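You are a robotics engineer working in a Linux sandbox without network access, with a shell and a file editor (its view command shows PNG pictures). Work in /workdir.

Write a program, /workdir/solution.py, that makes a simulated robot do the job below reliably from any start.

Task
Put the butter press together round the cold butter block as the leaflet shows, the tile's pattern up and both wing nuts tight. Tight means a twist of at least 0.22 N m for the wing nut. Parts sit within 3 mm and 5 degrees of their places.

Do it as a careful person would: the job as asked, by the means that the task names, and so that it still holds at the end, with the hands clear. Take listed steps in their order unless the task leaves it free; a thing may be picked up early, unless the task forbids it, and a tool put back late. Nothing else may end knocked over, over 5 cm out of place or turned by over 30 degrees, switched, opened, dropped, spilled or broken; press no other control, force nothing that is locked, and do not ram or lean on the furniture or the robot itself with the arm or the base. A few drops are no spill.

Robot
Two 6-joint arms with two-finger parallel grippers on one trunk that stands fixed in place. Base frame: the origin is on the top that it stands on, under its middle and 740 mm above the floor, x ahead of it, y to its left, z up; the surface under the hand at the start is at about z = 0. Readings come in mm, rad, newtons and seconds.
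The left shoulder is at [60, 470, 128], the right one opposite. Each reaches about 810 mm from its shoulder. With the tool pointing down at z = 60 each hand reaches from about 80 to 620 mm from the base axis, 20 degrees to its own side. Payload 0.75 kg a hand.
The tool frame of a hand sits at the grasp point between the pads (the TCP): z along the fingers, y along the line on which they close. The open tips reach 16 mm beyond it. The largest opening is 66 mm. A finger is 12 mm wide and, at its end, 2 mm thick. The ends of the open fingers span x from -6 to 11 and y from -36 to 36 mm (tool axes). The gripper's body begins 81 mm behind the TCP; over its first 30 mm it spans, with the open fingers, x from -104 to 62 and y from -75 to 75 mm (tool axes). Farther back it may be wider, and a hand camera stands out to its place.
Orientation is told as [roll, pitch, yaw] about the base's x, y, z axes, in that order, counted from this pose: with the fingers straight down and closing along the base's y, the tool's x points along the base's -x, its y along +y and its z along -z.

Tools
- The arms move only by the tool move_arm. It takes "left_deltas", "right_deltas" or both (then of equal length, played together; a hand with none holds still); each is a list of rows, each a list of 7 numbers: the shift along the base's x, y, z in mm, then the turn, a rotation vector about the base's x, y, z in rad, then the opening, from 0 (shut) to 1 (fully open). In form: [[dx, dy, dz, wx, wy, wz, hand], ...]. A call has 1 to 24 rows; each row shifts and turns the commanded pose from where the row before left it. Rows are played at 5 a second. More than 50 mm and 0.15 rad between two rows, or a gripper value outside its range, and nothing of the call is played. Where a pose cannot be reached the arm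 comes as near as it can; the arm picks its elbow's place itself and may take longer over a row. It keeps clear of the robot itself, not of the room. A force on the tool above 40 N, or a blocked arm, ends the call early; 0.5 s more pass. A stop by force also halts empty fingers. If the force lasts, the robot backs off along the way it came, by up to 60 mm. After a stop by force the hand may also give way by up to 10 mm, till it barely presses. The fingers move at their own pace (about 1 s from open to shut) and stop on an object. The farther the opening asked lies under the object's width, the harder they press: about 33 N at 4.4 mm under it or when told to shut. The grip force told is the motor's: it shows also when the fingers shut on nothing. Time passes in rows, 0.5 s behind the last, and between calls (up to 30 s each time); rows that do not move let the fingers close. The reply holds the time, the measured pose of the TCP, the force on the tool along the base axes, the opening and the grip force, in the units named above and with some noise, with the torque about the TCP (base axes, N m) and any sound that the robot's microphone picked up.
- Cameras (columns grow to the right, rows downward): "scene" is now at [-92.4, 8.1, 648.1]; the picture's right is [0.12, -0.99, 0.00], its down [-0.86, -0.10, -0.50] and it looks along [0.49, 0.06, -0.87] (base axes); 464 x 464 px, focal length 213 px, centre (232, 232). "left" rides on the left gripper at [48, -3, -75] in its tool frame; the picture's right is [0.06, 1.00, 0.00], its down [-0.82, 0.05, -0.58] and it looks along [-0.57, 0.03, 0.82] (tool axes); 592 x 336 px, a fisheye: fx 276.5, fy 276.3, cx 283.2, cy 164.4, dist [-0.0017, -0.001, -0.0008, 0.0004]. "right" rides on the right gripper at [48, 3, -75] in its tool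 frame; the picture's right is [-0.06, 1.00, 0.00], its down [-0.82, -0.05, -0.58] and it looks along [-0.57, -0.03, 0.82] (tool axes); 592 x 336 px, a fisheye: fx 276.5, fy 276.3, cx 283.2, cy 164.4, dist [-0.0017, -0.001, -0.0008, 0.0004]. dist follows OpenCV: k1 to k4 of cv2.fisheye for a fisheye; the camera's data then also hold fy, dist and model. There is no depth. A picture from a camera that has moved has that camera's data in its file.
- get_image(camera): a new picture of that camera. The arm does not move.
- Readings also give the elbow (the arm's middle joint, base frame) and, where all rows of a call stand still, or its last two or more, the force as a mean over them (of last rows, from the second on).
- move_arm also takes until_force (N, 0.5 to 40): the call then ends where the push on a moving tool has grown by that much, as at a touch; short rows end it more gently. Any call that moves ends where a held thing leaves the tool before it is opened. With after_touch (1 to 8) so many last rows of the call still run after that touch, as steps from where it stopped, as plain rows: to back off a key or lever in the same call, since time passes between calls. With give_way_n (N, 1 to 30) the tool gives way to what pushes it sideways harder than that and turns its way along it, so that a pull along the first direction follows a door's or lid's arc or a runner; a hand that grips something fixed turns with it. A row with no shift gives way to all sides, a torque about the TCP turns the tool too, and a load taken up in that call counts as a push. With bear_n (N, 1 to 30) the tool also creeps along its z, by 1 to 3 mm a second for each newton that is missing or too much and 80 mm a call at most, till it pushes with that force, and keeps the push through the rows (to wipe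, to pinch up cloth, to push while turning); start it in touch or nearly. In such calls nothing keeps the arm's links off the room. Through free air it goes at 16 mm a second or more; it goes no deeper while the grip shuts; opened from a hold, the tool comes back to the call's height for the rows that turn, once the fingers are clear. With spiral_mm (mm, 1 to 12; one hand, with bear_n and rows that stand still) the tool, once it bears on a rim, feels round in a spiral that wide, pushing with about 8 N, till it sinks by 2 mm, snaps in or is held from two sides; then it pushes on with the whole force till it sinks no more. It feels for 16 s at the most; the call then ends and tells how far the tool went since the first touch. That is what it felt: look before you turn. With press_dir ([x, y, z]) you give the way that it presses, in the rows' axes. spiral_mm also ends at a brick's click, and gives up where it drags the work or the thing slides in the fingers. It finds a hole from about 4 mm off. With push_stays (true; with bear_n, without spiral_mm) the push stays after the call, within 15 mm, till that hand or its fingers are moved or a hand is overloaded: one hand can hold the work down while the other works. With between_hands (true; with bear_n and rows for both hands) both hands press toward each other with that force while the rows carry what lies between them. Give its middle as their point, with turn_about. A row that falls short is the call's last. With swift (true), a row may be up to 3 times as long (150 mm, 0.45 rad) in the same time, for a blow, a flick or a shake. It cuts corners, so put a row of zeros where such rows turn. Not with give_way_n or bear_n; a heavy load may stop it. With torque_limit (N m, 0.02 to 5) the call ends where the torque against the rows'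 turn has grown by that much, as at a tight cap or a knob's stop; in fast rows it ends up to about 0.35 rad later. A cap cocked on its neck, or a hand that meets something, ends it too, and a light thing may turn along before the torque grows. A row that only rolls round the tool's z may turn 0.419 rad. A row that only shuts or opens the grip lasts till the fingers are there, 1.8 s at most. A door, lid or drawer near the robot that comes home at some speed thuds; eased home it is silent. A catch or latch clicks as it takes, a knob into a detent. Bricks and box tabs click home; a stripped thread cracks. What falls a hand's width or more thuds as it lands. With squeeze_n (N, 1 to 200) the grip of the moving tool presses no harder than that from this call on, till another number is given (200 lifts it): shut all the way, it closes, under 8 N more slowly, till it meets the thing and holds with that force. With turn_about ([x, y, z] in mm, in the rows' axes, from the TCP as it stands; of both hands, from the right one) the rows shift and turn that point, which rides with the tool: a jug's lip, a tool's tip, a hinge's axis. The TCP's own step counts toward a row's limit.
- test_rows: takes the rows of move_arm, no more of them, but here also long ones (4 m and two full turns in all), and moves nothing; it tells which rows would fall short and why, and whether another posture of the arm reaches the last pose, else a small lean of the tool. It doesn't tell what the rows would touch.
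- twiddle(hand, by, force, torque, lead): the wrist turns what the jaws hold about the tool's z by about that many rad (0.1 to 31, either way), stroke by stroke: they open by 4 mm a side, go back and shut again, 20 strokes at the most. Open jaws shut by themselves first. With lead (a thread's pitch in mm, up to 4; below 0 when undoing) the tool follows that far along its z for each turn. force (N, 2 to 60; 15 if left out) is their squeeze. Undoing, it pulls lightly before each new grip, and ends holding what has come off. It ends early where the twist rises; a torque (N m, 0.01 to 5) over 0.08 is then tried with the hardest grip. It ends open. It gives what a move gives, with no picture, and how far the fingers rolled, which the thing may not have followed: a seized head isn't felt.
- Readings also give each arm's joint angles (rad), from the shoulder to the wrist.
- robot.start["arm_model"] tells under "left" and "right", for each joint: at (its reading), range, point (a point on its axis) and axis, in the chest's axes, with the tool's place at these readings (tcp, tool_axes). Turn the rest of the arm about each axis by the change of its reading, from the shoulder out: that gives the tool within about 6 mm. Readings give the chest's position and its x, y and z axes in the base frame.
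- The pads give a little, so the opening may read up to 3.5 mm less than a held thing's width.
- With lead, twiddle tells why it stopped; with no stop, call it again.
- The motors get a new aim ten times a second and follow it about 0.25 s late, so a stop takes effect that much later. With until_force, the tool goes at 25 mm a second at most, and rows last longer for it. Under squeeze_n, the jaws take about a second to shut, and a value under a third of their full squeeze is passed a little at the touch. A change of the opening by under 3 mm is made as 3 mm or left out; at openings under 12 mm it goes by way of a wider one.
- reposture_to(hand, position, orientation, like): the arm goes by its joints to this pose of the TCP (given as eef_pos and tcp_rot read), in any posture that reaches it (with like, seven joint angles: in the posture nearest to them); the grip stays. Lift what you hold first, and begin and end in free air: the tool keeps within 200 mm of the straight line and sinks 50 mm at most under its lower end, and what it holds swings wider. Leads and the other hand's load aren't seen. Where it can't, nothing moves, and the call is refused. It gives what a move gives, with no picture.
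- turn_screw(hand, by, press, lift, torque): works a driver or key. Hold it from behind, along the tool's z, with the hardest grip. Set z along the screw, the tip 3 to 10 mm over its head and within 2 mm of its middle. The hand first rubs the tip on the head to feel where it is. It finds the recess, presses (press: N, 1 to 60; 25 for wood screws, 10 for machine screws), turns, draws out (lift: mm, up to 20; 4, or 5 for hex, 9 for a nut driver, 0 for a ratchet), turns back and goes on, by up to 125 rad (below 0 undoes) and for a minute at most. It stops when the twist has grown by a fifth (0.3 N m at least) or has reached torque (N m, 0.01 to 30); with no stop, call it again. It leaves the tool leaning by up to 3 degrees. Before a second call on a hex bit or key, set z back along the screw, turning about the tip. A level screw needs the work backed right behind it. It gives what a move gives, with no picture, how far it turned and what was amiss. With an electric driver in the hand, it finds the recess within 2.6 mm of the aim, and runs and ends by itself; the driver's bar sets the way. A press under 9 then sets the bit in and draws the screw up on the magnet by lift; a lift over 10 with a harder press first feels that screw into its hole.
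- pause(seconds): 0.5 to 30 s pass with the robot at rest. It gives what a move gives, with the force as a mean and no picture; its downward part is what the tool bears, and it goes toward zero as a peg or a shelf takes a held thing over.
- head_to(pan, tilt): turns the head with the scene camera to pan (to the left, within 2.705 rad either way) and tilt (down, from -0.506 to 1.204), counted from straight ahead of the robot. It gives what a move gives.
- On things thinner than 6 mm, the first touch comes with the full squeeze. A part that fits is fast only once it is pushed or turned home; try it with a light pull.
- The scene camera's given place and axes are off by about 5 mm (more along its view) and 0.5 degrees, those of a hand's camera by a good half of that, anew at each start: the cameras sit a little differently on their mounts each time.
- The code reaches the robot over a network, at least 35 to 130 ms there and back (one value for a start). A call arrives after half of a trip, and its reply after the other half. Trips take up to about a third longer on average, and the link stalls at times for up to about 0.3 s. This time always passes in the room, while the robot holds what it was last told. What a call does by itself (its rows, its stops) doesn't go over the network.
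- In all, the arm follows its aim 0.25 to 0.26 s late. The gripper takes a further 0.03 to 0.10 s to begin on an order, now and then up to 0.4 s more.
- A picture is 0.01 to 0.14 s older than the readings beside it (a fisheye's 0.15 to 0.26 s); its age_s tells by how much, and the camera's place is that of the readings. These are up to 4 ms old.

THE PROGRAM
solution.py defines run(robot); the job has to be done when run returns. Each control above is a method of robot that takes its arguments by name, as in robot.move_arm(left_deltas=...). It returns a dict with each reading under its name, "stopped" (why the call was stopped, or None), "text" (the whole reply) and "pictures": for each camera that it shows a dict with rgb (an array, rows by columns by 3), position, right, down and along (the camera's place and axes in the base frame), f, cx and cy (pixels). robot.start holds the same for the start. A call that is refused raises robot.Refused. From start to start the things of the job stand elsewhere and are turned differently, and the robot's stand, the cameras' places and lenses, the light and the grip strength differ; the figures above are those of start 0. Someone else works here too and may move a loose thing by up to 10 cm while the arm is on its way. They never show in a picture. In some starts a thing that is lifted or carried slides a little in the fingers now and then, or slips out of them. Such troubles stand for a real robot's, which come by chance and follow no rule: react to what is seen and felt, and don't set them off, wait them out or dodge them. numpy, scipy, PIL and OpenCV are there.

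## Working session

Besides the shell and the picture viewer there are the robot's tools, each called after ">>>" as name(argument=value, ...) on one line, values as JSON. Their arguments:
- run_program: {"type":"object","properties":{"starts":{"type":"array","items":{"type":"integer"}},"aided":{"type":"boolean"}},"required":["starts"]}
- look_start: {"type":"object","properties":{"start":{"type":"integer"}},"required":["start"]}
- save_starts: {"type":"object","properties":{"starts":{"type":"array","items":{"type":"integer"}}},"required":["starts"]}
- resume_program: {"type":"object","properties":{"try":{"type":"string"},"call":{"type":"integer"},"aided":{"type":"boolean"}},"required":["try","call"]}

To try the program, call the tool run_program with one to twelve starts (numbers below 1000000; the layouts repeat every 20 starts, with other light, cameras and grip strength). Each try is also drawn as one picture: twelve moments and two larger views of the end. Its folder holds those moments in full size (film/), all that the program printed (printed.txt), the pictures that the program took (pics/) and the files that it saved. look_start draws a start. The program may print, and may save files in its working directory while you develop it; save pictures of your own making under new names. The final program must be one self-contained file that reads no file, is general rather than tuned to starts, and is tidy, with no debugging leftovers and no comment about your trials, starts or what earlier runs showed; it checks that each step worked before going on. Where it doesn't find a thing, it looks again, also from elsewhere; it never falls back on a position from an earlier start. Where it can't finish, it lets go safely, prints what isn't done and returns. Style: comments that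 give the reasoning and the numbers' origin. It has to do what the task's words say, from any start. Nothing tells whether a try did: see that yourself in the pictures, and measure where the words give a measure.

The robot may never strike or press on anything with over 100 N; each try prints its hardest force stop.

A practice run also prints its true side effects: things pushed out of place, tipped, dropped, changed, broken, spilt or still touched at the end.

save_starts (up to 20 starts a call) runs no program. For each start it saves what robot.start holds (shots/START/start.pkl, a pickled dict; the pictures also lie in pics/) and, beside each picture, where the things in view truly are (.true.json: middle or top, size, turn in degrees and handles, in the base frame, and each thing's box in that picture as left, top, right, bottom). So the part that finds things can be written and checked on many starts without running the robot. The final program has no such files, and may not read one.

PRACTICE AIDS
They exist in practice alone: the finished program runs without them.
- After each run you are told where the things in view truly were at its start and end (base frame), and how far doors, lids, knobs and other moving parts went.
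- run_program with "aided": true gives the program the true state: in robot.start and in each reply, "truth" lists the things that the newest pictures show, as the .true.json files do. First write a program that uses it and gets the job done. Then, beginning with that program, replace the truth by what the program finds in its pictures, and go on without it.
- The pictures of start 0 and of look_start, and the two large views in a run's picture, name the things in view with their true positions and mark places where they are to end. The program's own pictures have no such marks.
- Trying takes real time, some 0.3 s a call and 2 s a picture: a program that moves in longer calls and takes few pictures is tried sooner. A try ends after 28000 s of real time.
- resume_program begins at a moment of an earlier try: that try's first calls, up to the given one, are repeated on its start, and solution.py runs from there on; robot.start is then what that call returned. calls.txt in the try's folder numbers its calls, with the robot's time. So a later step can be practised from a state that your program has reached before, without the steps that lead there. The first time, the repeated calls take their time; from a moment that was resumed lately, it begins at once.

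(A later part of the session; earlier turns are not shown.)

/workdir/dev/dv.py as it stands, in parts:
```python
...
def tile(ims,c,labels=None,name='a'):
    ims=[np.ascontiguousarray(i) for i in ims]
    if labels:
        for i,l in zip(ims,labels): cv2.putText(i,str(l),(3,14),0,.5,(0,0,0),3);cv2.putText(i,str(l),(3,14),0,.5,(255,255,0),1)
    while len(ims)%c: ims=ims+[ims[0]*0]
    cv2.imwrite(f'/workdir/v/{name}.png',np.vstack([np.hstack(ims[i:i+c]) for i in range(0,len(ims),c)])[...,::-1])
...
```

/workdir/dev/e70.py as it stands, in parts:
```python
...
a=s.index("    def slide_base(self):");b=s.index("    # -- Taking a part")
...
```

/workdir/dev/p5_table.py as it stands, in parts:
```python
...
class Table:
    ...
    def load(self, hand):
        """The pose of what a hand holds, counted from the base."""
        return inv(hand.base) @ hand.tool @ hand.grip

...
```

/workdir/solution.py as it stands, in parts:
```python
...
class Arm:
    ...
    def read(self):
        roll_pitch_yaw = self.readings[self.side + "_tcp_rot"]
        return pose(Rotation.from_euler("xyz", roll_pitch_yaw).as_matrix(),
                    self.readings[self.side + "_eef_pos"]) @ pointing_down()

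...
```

```bash
cd /workdir && cat > dev/t87.py <<'E'
import glob,os,json,sys,numpy as np
s=sys.argv[1]
P=[]
for f in glob.glob(f'/workdir/runs/059_start{s}/pics/*.json'):
    n,c=os.path.basename(f)[:-5].split('_');d=json.load(open(f));P.append((int(n),c,np.array(d['position']),np.array(d['along'])))
P.sort(key=lambda p:p[0])
last=None
for p in P:
    if last is not None and last[1]==p[1] and np.linalg.norm(last[2]-p[2])<25: continue
    last=p
    print(p[0],p[1],p[2].round(0),p[3].round(2))
E
python3 dev/t87.py 226 | head -150; cat runs/059_start226/printed.txt | head -40
```

```text
0 left [257. 285. 416.] [ 0.56  0.04 -0.82]
0 scene [-86.   3. 655.] [ 0.58  0.02 -0.81]
0 right [238. -39. 325.] [ 0.57 -0.05 -0.82]
5 right [ 140. -432.  334.] [ 0.13  0.29 -0.95]
8 right [ 164. -366.  332.] [ 0.3  -0.06 -0.95]
10 right [ 349. -377.  330.] [ 0.24 -0.19 -0.95]
13 right [ 410. -352.  329.] [ 0.25 -0.18 -0.95]
15 right [ 305. -285.  329.] [ 0.19 -0.25 -0.95]
18 right [ 256. -200.  328.] [ 0.3  -0.04 -0.95]
20 right [ 348. -171.  328.] [ 0.18  0.25 -0.95]
23 right [ 328. -150.  322.] [-0.07  0.29 -0.96]
25 right [ 226. -130.  324.] [ 0.12  0.26 -0.96]
28 right [ 197. -203.  300.] [ 0.61  0.49 -0.63]
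32 left [138. 432. 329.] [ 0.14 -0.29 -0.95]
35 left [163. 366. 327.] [ 0.3   0.06 -0.95]
37 left [348. 375. 325.] [ 0.23  0.2  -0.95]
40 left [411. 348. 324.] [ 0.24  0.18 -0.95]
42 left [309. 283. 325.] [ 0.19  0.25 -0.95]
45 left [257. 201. 323.] [ 0.3   0.04 -0.95]
47 left [345. 171. 323.] [ 0.19 -0.25 -0.95]
50 left [327. 150. 318.] [-0.06 -0.29 -0.95]
52 left [223. 129. 321.] [ 0.13 -0.26 -0.96]
55 left [195. 201. 295.] [ 0.62 -0.49 -0.62]
59 right [265. -43. 154.] [ 0.71 -0.17 -0.68]
66 right [267. -36. 103.] [ 0.71 -0.2  -0.68]
75 right [260.  -9. 102.] [ 0.71 -0.26 -0.65]
82 right [231.  16. 101.] [ 0.73 -0.23 -0.65]
86 right [206.  37. 101.] [ 0.73 -0.23 -0.64]
90 right [189.  57. 101.] [ 0.73 -0.24 -0.64]
97 right [152.  50. 100.] [ 0.73 -0.24 -0.64]
110 right [145.  46. 161.] [ 0.71 -0.3  -0.64]
112 right [ 183. -367.  168.] [ 0.53  0.16 -0.83]
115 right [ 290. -391.  168.] [-0.41  0.39 -0.82]
121 right [ 194. -320.  118.] [ 0.63 -0.37 -0.68]
130 right [273.  -6. 132.] [-0.66  0.21 -0.72]
141 right [266. -31. 174.] [-0.38  0.37 -0.85]
145 left [169. 296. 105.] [ 0.14 -0.95 -0.26]
147 right [ 211. -259.  191.] [ 0.43  0.35 -0.84]
149 right [ 320. -243.  184.] [-0.53  0.21 -0.82]
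154 right [ 256. -268.  127.] [ 0.09  0.62 -0.78]
163 right [169.  32. 146.] [ 0.63 -0.24 -0.74]
164 left [167. 297. 103.] [ 0.13 -0.95 -0.27]
173 right [168.  35. 139.] [ 0.62 -0.23 -0.75]
174 left [166. 297. 103.] [ 0.13 -0.95 -0.27]
178 right [170.  34. 144.] [ 0.61 -0.23 -0.76]
179 left [166. 297. 102.] [ 0.13 -0.95 -0.27]
187 right [169.  33. 140.] [ 0.61 -0.23 -0.76]
188 left [166. 297. 102.] [ 0.13 -0.95 -0.27]
193 right [186. -39. 202.] [ 0.25  0.45 -0.85]
198 right [   8. -156.  106.] [ 0.77  0.59 -0.24]
200 left [203. 368. 210.] [ 0.38 -0.39 -0.84]
202 left [226. 257. 205.] [ 0.21  0.57 -0.79]
208 left [258. 362. 177.] [-0.07 -0.55 -0.83]
217 left [161. -16. 225.] [ 0.6  -0.06 -0.8 ]
218 right [   7. -157.  104.] [ 0.77  0.59 -0.24]
226 left [160.  -5. 163.] [ 0.59 -0.11 -0.8 ]
227 right [   7. -157.  103.] [ 0.77  0.59 -0.24]
233 left [150.  10. 212.] [ 0.54 -0.18 -0.82]
235 left [253. 334. 215.] [ 0.51 -0.21 -0.84]
237 left [361. 355. 212.] [-0.45 -0.37 -0.81]
242 left [317. 352. 174.] [-0.07 -0.55 -0.83]
249 left [180.  70. 226.] [ 0.57 -0.16 -0.81]
250 right [   7. -157.  103.] [ 0.77  0.59 -0.24]
271 left [180.  71. 226.] [ 0.57 -0.15 -0.81]
272 right [   7. -157.  103.] [ 0.77  0.59 -0.24]
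283 left [181.  62. 162.] [ 0.56 -0.11 -0.82]
284 right [   7. -157.  103.] [ 0.77  0.59 -0.24]
289 left [168.  74. 212.] [ 0.54 -0.17 -0.82]
291 left [323. 356. 200.] [ 0.51 -0.2  -0.83]
293 left [432. 378. 196.] [-0.44 -0.39 -0.81]
298 left [387. 376. 163.] [-0.07 -0.56 -0.83]
305 left [144. -11. 224.] [ 0.18  0.57 -0.8 ]
306 right [   6. -157.  103.] [ 0.77  0.59 -0.24]
321 left [155.  -2. 180.] [ 0.12  0.55 -0.83]
322 right [   6. -157.  103.] [ 0.77  0.59 -0.24]
329 left [190.  95. 227.] [-0.2  -0.49 -0.85]
331 left [335. 252. 199.] [ 0.37 -0.36 -0.86]
333 left [353. 149. 198.] [ 0.2   0.55 -0.81]
339 left [381. 250. 164.] [-0.07 -0.55 -0.83]
347 left [285.  48. 229.] [-0.17 -0.54 -0.83]
348 right [   6. -157.  103.] [ 0.77  0.59 -0.24]
358 left [278.  48. 182.] [-0.13 -0.52 -0.85]
359 right [   6. -157.  103.] [ 0.77  0.59 -0.24]
366 left [250. -59. 218.] [ 0.2   0.6  -0.78]
371 left [400. 376. 216.] [ 0.53 -0.19 -0.83]
373 left [466. 286. 206.] [-0.06  0.61 -0.79]
378 left [429. 330. 156.] [ 0.44  0.37 -0.82]
386 left [198.  11. 217.] [-0.22 -0.49 -0.84]
400 left [115. -50. 196.] [ 0.54  0.31 -0.78]
402 left [391. 338. 216.] [ 0.53 -0.19 -0.83]
404 left [455. 251. 208.] [-0.05  0.62 -0.79]
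411 left [431. 355. 157.] [ 0.3  -0.46 -0.84]
419 left [226.   8. 220.] [-0.01 -0.56 -0.83]
437 left [175. -13. 194.] [ 0.55 -0.16 -0.82]
439 left [393. 305. 207.] [ 0.53 -0.19 -0.83]
441 left [502. 329. 202.] [-0.44 -0.4  -0.81]
445 left [427. 318. 155.] [ 0.3  -0.46 -0.84]
454 left [207.  29. 220.] [ 0.03  0.6  -0.8 ]
476 left [176. 136. 206.] [ 0.22 -0.48 -0.85]
478 left [381. 274. 205.] [ 0.5  -0.19 -0.85]
480 left [490. 293. 201.] [-0.43 -0.37 -0.82]
485 left [410. 268. 157.] [ 0.5  -0.24 -0.83]
493 left [232.  21. 215.] [ 0.24  0.57 -0.79]
513 left [231. 119. 208.] [ 0.22 -0.48 -0.85]
516 left [216.  16. 250.] [ 0.1   0.03 -0.99]
520 left [168. 290. 107.] [ 0.14 -0.95 -0.29]
522 right [ 284. -329.  180.] [ 0.52  0.16 -0.84]
525 right [ 392. -352.  177.] [-0.41  0.39 -0.82]
530 right [ 347. -350.  137.] [ 0.03  0.54 -0.84]
538 right [180.  27. 236.] [ 0.58 -0.18 -0.8 ]
539 left [167. 292. 105.] [ 0.14 -0.95 -0.29]
551 right [177.  30. 184.] [ 0.56 -0.22 -0.8 ]
552 left [167. 292. 105.] [ 0.14 -0.95 -0.29]
561 right [ 432. -364.  170.] [ 0.5   0.17 -0.85]
563 right [ 498. -278.  164.] [-0.05 -0.6  -0.8 ]
568 right [ 490. -336.  128.] [ 0.21 -0.08 -0.97]
576 right [126.  -4. 233.] [ 0.04  0.54 -0.84]
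591 right [109.  -2. 199.] [ 0.2   0.52 -0.83]
596 right [116. -67. 228.] [ 0.04  0.75 -0.66]
598 right [ 420. -234.  167.] [ 0.42  0.35 -0.84]
600 right [ 448. -127.  162.] [ 0.18 -0.59 -0.78]
605 right [ 433. -197.  121.] [ 0.55  0.07 -0.83]
614 right [275. -42. 231.] [ 0.35  0.46 -0.81]
622 right [298. -53. 218.] [ 0.21  0.52 -0.83]
628 right [ 264. -105.  222.] [ 0.32  0.68 -0.66]
630 right [ 330. -353.  166.] [ 0.52  0.16 -0.84]
632 right [ 395. -264.  163.] [-0.05 -0.62 -0.79]
636 right [ 422. -293.  133.] [-0.1  -0.37 -0.92]
655 right [ 332. -400.  172.] [ 0.51  0.16 -0.85]
657 right [ 398. -312.  168.] [-0.06 -0.6  -0.8 ]
661 right [ 355. -360.  120.] [ 0.49 -0.28 -0.83]
669 right [126.  -4. 230.] [ 0.03  0.54 -0.84]
683 right [117. -72. 256.] [ 0.04  0.75 -0.66]
685 right [ 364. -274.  174.] [ 0.42  0.35 -0.84]
687 right [ 387. -168.  168.] [ 0.18 -0.59 -0.78]
691 right [ 328. -235.   86.] [ 0.94  0.15 -0.32]
708 right [ 286. -305.  169.] [ 0.41  0.34 -0.84]
710 right [ 313. -197.  168.] [ 0.18 -0.6  -0.78]
714 right [ 297. -238.  118.] [ 0.5  -0.3  -0.81]
721 right [281. -47. 225.] [ 0.35  0.46 -0.82]
738 right [ 265. -106.  253.] [ 0.32  0.69 -0.66]
740 right [ 209. -209.  296.] [ 0.53  0.56 -0.64]
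742 right [106.  -5. 263.] [ 0.18  0.52 -0.83]
751 right [133.  -4. 219.] [-0.19  0.49 -0.85]
832 right [ 75.  25. 210.] [ 0.59  0.15 -0.79]
835 right [ 206. -228.  304.] [ 0.48  0.62 -0.62]
837 right [306. -57. 260.] [ 0.18  0.54 -0.82]
848 right [335. -47. 231.] [-0.3   0.45 -0.84]
976 right [305. -58. 211.] [ 0.12  0.55 -0.83]
981 right [ 190. -229.  317.] [ 0.48  0.6  -0.64]
The butter press is together, and both wing nuts are tight.
```

```bash
cd /workdir && sed -n '/^def run/,$p' solution.py | head -80; grep -n "^def \|^class \|    def " solution.py | sed -n 1,200p
```

```text
def run(robot):
    job = Job(robot)
    try:
        job.assemble()
        print("The butter press is together, and both wing nuts are tight.")
    except Mishap as mishap:
        print(f"Giving up: {mishap}. Not done: {', '.join(job.left_to_do())}.")
    job.withdraw()
33:class Mishap(Exception):
37:class Slip(Mishap):
46:def pose(rotation=np.eye(3), place=(0, 0, 0)):
52:def shift(x=0, y=0, z=0):
56:def turn(x=0, y=0, z=0):
61:def nudge(step):
66:def six(p):
71:def inv(p):
75:def apply(p, points):
79:def heading(p):
83:def flat(p):
88:def slope(p):
93:def distance(a, b):
97:def between(a, b, share):
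102:def ring(count, span=2 * np.pi):
107:def pointing_down(yaw=0, lean=0):
127:class Arm:
131:    def __init__(self, robot, side, readings):
139:    def forward(self, q):
147:    def stretch(self, tool):
151:    def joints(self, tool):
163:    def reaches(self, tool):
167:    def read(self):
172:    def true(self, read):
175:    def command(self, tool):
179:    def tool(self):
183:    def wrist(self):
187:    def width(self):
191:    def force(self):
195:    def twist(self):
199:    def send(self, steps, opening, **options):
223:    def play(self, aims, opening=None, still=0, pace=40.0, **options):
234:    def roll(self, angle, pace, opening=None, sink=0.0, still=0, **options):
241:    def fold(self):
258:    def swing(self, start, goal):
271:class Shape:
276:    def __init__(self, plates=(), rounds=(), cuts=(), bores=(), lines=(), spacing=3.0):
309:    def strew(self, a, b):
315:    def across_faces(self, vectors):
318:    def holds(self, points):
325:    def is_edge(self, points, a, b):
329:    def hides(self, points, eye):
345:    def edges(self, eye):
360:def sample(image, pixels, how=cv2.INTER_LINEAR):
373:class Picture:
376:    def __init__(self, data, camera=np.eye(4)):
387:    def project(self, points):
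390:    def lens(self, points):
398:    def cover(self, points, margin=3):
404:    def outline(self, shape, place):
416:    def near(self, tint):
422:    def yellowed(self):
432:    def slopes(self, blur=0):
442:    def match(self, pixels, normals, reach):
461:def fit(pictures, shape, guess, doubt, start=None, farthest=2.5):
492:def lattice(pictures, shape, guess, doubt, size=20000, tries=4):
535:def search(pictures, shape, guess, doubt, tries=4, size=20000):
541:def best_of(fits):
545:def orient(pictures, shape, middle, turns, doubt, tries=5):
554:def edge_maps(pictures, grid, tint):
577:def scan(pictures, shape, attitude, ground, count, turns=2, tint=ANY_TINT):
618:def box(half_x, half_y, low, high, x=0.0, y=0.0):
622:def base_with(*plates):
657:def finger(points, side, width):
661:def finger_edges(width):
670:def mask_fingers(picture, tool, width):
689:def gripper_depth(points, opening):
698:def tips(x=0, y=0, z=0, yaw=0, lean=0):
704:class Kind:
734:    def __post_init__(self):
739:    def shown(self, pictures):
744:    def either_way(self, pictures, found):
752:    def alike(self, rest):
756:    def unrest(self, ups):
763:def across(half, *places):
768:def all_round(radius, z):
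772:def ears(inner, outer, z):
815:class Part:
822:    def middle(self):
826:    def points(self):
829:    def has_colour(self, shown):
849:class Hand(Arm):
850:    def __init__(self, robot, side, readings):
863:    def snap(self):
868:    def look(self):
873:    def hold(self, grip):
880:    def has_lost(self):
883:    def update(self, pictures):
888:    def find_mount(self, pictures):
899:    def gap(self, point):
903:    def strain(self, tool):
909:    def foot(self):
913:    def within_reach(self, aim):
924:    def play(self, aims, *arguments, **options):
934:    def line(self, start, goal, pitch=30):
938:    def raised(self, aim, height):
944:    def route(self, goal, height):
951:    def travel(self, goal, opening=None, height=CLEAR_HEIGHT):
954:    def park(self):
959:    def settle(self, goal, opening=None, rise=10.0, within=0.3, tries=4):
976:    def slide(self, step, opening=None, pace=10.0, still=2, **options):
980:    def rise(self, height, pace=8.0):
996:def sighting(picture, shape, found):
1004:def calibrate(hands, things):
1012:    def seen(view, x):
1017:    def places(x):
1020:    def misses(x):
1043:def column(radius, height):
1064:def grid(hand, cell, first=-160, last=630):
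1070:def fit_freely(picture, shape, guess, doubt):
1075:def is_plain(found):
1080:def best_views(pictures, shape, place, count=4):
1086:class Table:
1087:    def __init__(self, robot):
1101:    def other(self, hand):
1104:    def hand_for(self, kind):
1107:    def hand_to_fetch(self, part, hand):
1113:    def ground(self, points):
1121:    def press(self, hand, *but):
1126:    def things(self, hand, *but):
1130:    def obstacles(self, hand, *but):
1137:    def trouble(self, hand, tool, opening, obstacles):
1145:    def choose(self, hand, grips, *but):
1154:    def go(self, hand, goal, opening=None):
1159:        def is_clear(tool):
1174:    def view(self, hand, x, y, yaw, lean, vary):
1179:    def sight_base(self, hand, pictures):
1198:    def sight_mat(self, hand, pictures):
1205:    def survey(self):
1241:    def missing(self, kind):
1245:    def may_be(self, hand, part, pictures):
1252:    def suspects(self, hand, pictures, kind, rests, known):
1276:    def find_parts(self, hand, pictures):
1288:    def look_for(self, kind):
1293:        def promise(pair):
1316:    def look_at(self, hand, part, before=None):
1333:    def inspect(self, hand, part):
1356:    def lose(self, part):
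1364:    def load(self, hand):
1368:    def hide(self, picture, but=None):
1374:    def single_out_base(self, picture):
1381:    def see_base(self, hand, doubt=(0.006, 0.006, 0.008, 2, 2, 1.5), behind=()):
1398:    def find_base(self):
1413:    def base_moved(self, hand, place):
1443:def screwed(angle):
1448:def prying(path, grip):
1459:class Job(Table):
1463:    def awkward(self, base):
1470:    def plan_slide(self):
1477:        def crowded(base):
1487:        def plan(x, y, yaw, end):
1500:    def slide_base(self):
1511:    def follow_base(self, hand, guess, doubt):
1518:    def drag(self, hand, grip, path):
1561:    def above_ground(self, tool, *widths):
1566:    def final_grips(self, part):
1578:    def turning_grips(self, part, urge):
1597:    def grasp(self, hand, part, grip):
1627:    def free_spot(self, hand):
1643:    def lay_down(self, hand):
1674:    def best_grip(self, hand, part, urge, *gone):
1681:    def pick(self, hand, part, may_make_room=True):
1705:    def watch(self, hand):
1719:    def measure(self, hand, low=False):
1744:    def over(self, hand, seat):
1748:    def feel_in(self, hand, seat, lean, sweep):
1756:        def height():
1759:        def wiggle(row, size=1):
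1782:    def put(self, hand, seat):
1788:        def tool_at(seat, height, across=0.0):
1832:    def sits(self, hand, kind, seat):
1859:    def fetch(self, kind):
1872:    def fit_part(self, kind, seat):
1883:    def see_butter(self, hand):
1898:    def draw_butter(self, hand, step):
1916:    def centre_butter(self):
1929:    def see_nut(self, hand, nut, spin):
1944:    def stroke(self, hand, nut, angle):
1960:    def put_back(self, hand, nut):
1967:    def screw(self, nut, lowest):
1977:        def tool_at(wrist):
1981:        def start():
2025:    def tighten(self, first, second):
2043:    def recover(self):
2059:    def persist(self, step, *arguments):
2072:    def assemble(self):
2082:    def left_to_do(self):
2087:    def withdraw(self):
2100:def run(robot):
```

```bash
cd /workdir && cat > dev/t86.py <<'E'
"""hidden parts of the last tries: the tile in its seat, the butter in its box"""
from dv import *
import json,shutil
ims=[[],[]];names=[[],[]]
for s in range(224,236):
    P=[]
    for f in glob.glob(f'/workdir/runs/059_start{s}/pics/*.json'):
        n,c=os.path.basename(f)[:-5].split('_');d=json.load(open(f));P.append((int(n),c,np.array(d['position']),np.array(d['along']),f[:-5]+'.png'))
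    P.sort(key=lambda p:p[0])
    top=[p for p in P if p[1]!='scene' and p[0]>400 and 225<p[2][2]<290 and p[3][2]<-0.95 and np.hypot(p[2][0]-220,p[2][1]-18)<90]
    obs=[k for k,p in enumerate(P) if p[1]=='right' and p[0]>100 and p[2][2]<135 and p[3][2]>-0.45]
    til=[p for p in P[:obs[0]] if p[1]=='right' and np.hypot(p[2][0]-220,p[2][1]-18)<130 and 170<p[2][2]<230] if obs else []
    print(s,[p[0] for p in top],obs[:1],[p[0] for p in til])
    for k,l in enumerate((til,top)):
        if not l: continue
        p=l[-1]
        im=cv2.imread(p[4])[::-1,::-1,::-1][:,130:490];ims[k].append(np.ascontiguousarray(im));names[k].append(f'{s}:{p[0]}')
tile(ims[0],4,names[0]);shutil.copy('/workdir/v/a.png','/workdir/v/b.png');tile(ims[1],4,names[1])
E
python3 dev/t86.py; cmp solution.py v/tidy_v4.py && echo same
```

```text
224 [497] [55] [139, 173]
225 [531] [58] [152, 189]
226 [516] [62] [141, 193]
227 [545] [56] [145, 182]
228 [505, 522] [60] [149, 158, 185]
229 [644, 659, 676] [60] [179, 218]
230 [846] [66] [60, 91, 186, 221]
231 [487] [62] [118, 150, 186]
232 [505] [60] [130, 167, 201]
233 [536, 556, 573] [67] [104, 165, 222]
234 [587, 602, 618, 632, 646] [54] [140, 179]
235 [577] [69] [121, 154, 221]
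same
```

View /workdir/v/b.png

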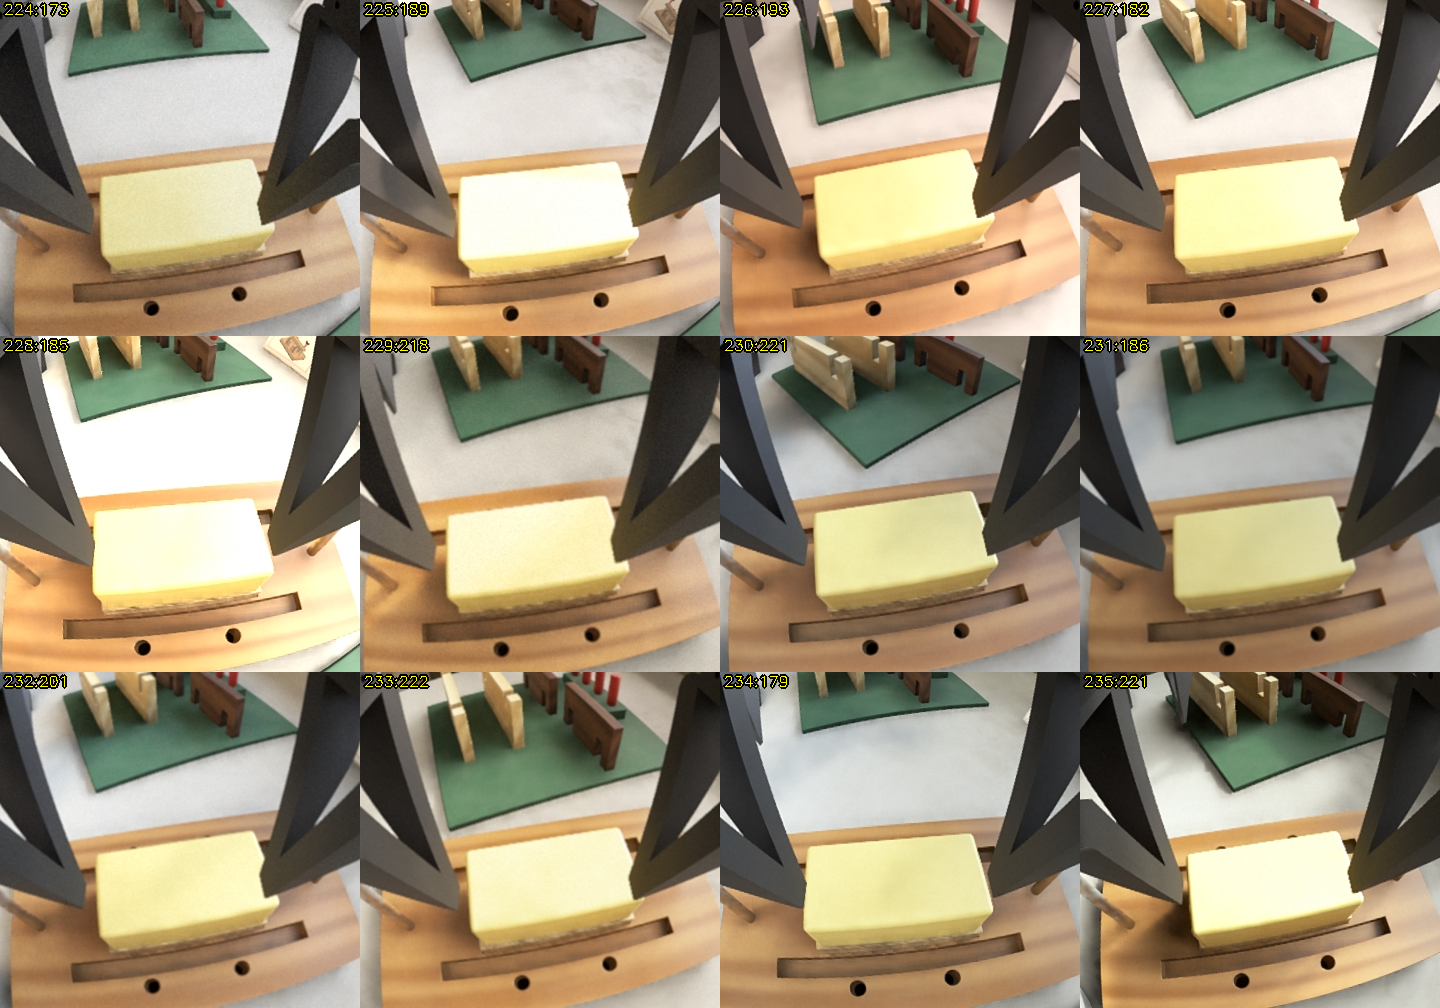

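View /workdir/v/a.png

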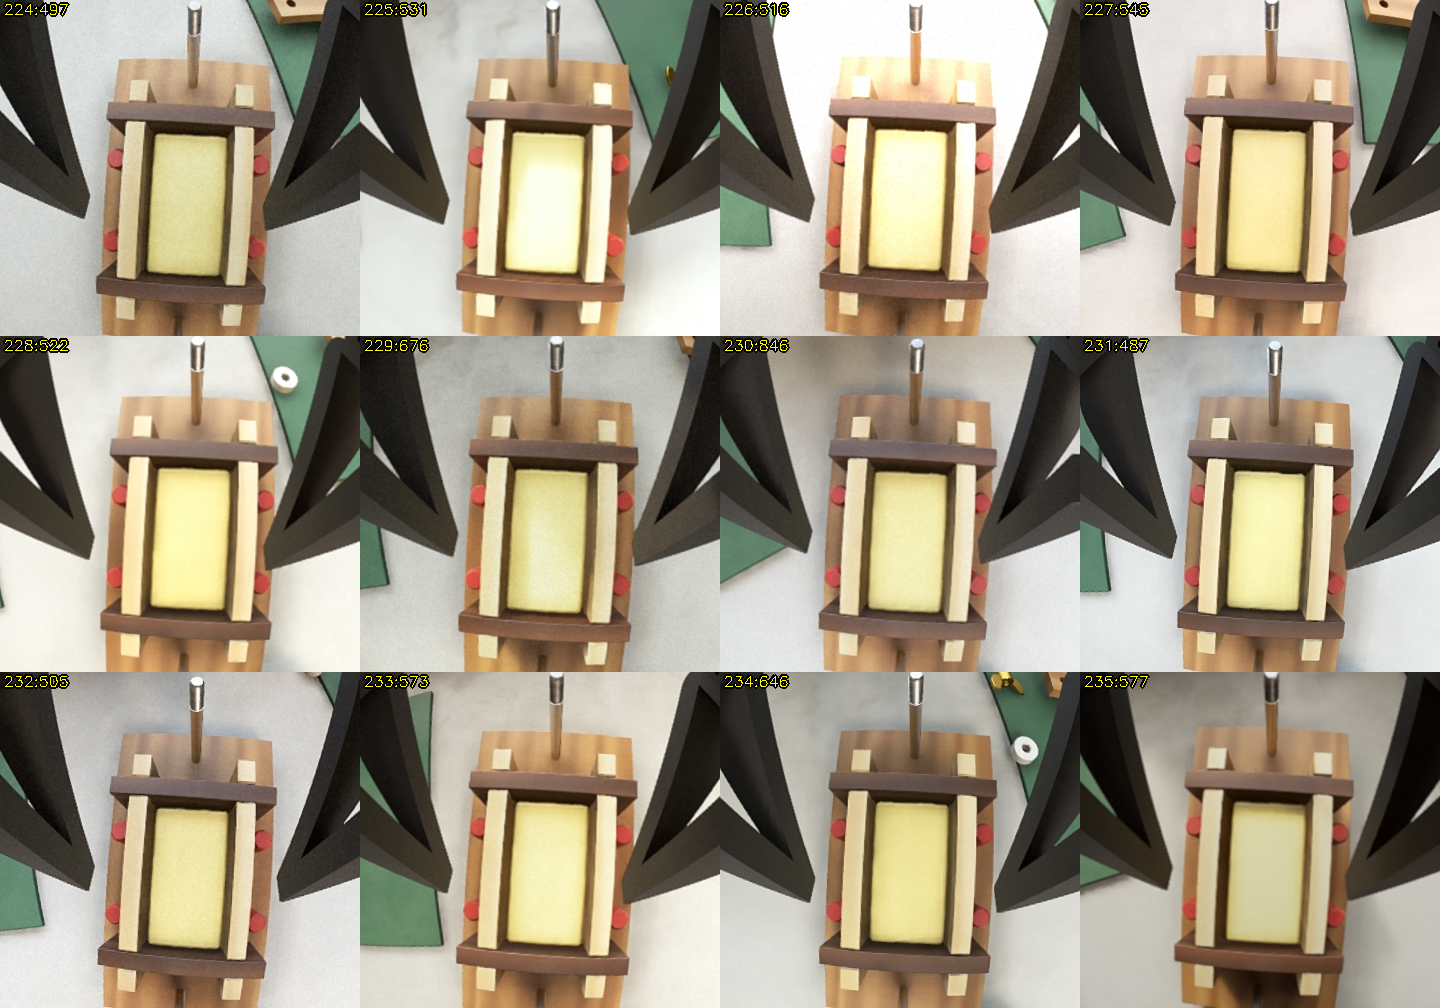

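```bash
cd /workdir && cat > dev/t88.py <<'E'
from dv import *
sel={224:139,225:152,226:141,227:145,228:149,229:179,230:186,231:150,232:167,233:165,234:140,235:154}
ims=[];names=[]
for s,n in sel.items():
    f=glob.glob(f'/workdir/runs/059_start{s}/pics/{n:03d}_right.png')[0]
    ims.append(np.ascontiguousarray(cv2.imread(f)[::-1,::-1,::-1][:,130:490]));names.append(f'{s}:{n}')
tile(ims,4,names)
E
python3 dev/t88.py
```

```text
(no output)
```

View /workdir/v/a.png

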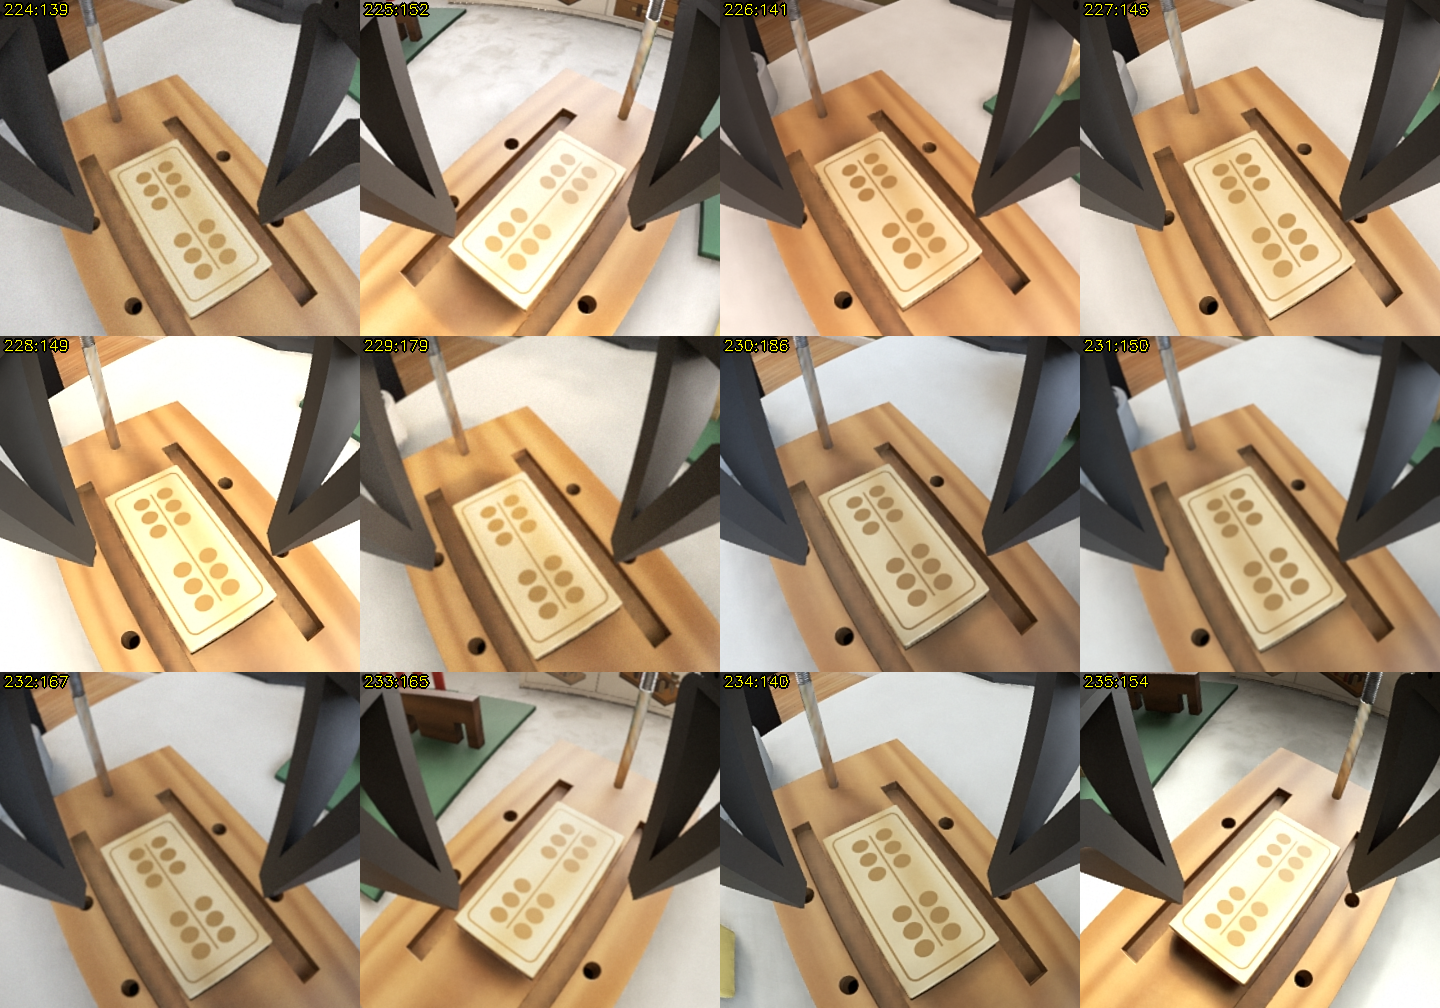

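```bash
cd /workdir && cmp solution.py v/tidy_v4.py && echo "same as the tested file" && python3 -c "import ast;ast.parse(open('solution.py').read());print('parses')" && grep -n "^import\|^from" solution.py; grep -nE "open\(|truth|pickle|imwrite|imread|np\.load|np\.save" solution.py; for s in $(seq 224 235); do echo "== $s"; cat runs/059_start$s/printed.txt; done
```

```text
same as the tested file
parses
20:from collections import namedtuple
21:from copy import copy
22:from dataclasses import dataclass
23:from functools import lru_cache
24:from itertools import product
26:import cv2
27:import numpy as np
28:from scipy.optimize import least_squares
29:from scipy.spatial import ConvexHull, KDTree
30:from scipy.spatial.transform import Rotation
== 224
Trouble: stopped in row 4 (right hand): the held thing left the tool; the commanded pose is now the measured one.
The butter press is together, and both wing nuts are tight.
== 225
The butter press is together, and both wing nuts are tight.
== 226
The butter press is together, and both wing nuts are tight.
== 227
Trouble: the collar is not where it was.
The butter press is together, and both wing nuts are tight.
== 228
Trouble: the collar is not where it was.
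Trouble: the collar is not where it was.
The butter press is together, and both wing nuts are tight.
== 229
Trouble: stopped in row 4 (left hand): the held thing left the tool; the commanded pose is now the measured one.
Trouble: stopped in row 11 (left hand): the held thing left the tool; the commanded pose is now the measured one.
Trouble: the fingers did not close on the wing nut.
Trouble: the wing nut is not where it was.
Trouble: the wing nut is not where it was.
The butter press is together, and both wing nuts are tight.
== 230
Trouble: stopped in row 7 (right hand): the held thing left the tool; the commanded pose is now the measured one.
Trouble: stopped in row 1 (right hand): the held thing left the tool; the commanded pose is now the measured one.
Trouble: stopped in row 6 (left hand): the held thing left the tool; the commanded pose is now the measured one.
Trouble: stopped in row 7 (left hand): the held thing left the tool; the commanded pose is now the measured one.
Trouble: the end board is not where it was.
Trouble: the end board is not where it was.
The butter press is together, and both wing nuts are tight.
== 231
The butter press is together, and both wing nuts are tight.
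== 232
Trouble: the collar is not where it was.
Trouble: the wing nut has turned in the fingers.
The butter press is together, and both wing nuts are tight.
== 233
The butter press is together, and both wing nuts are tight.
== 234
Trouble: stopped in row 7 (right hand): the held thing left the tool; the commanded pose is now the measured one.
The butter press is together, and both wing nuts are tight.
== 235
Trouble: stopped in row 8 (right hand): the held thing left the tool; the commanded pose is now the measured one.
The butter press is together, and both wing nuts are tight.
```

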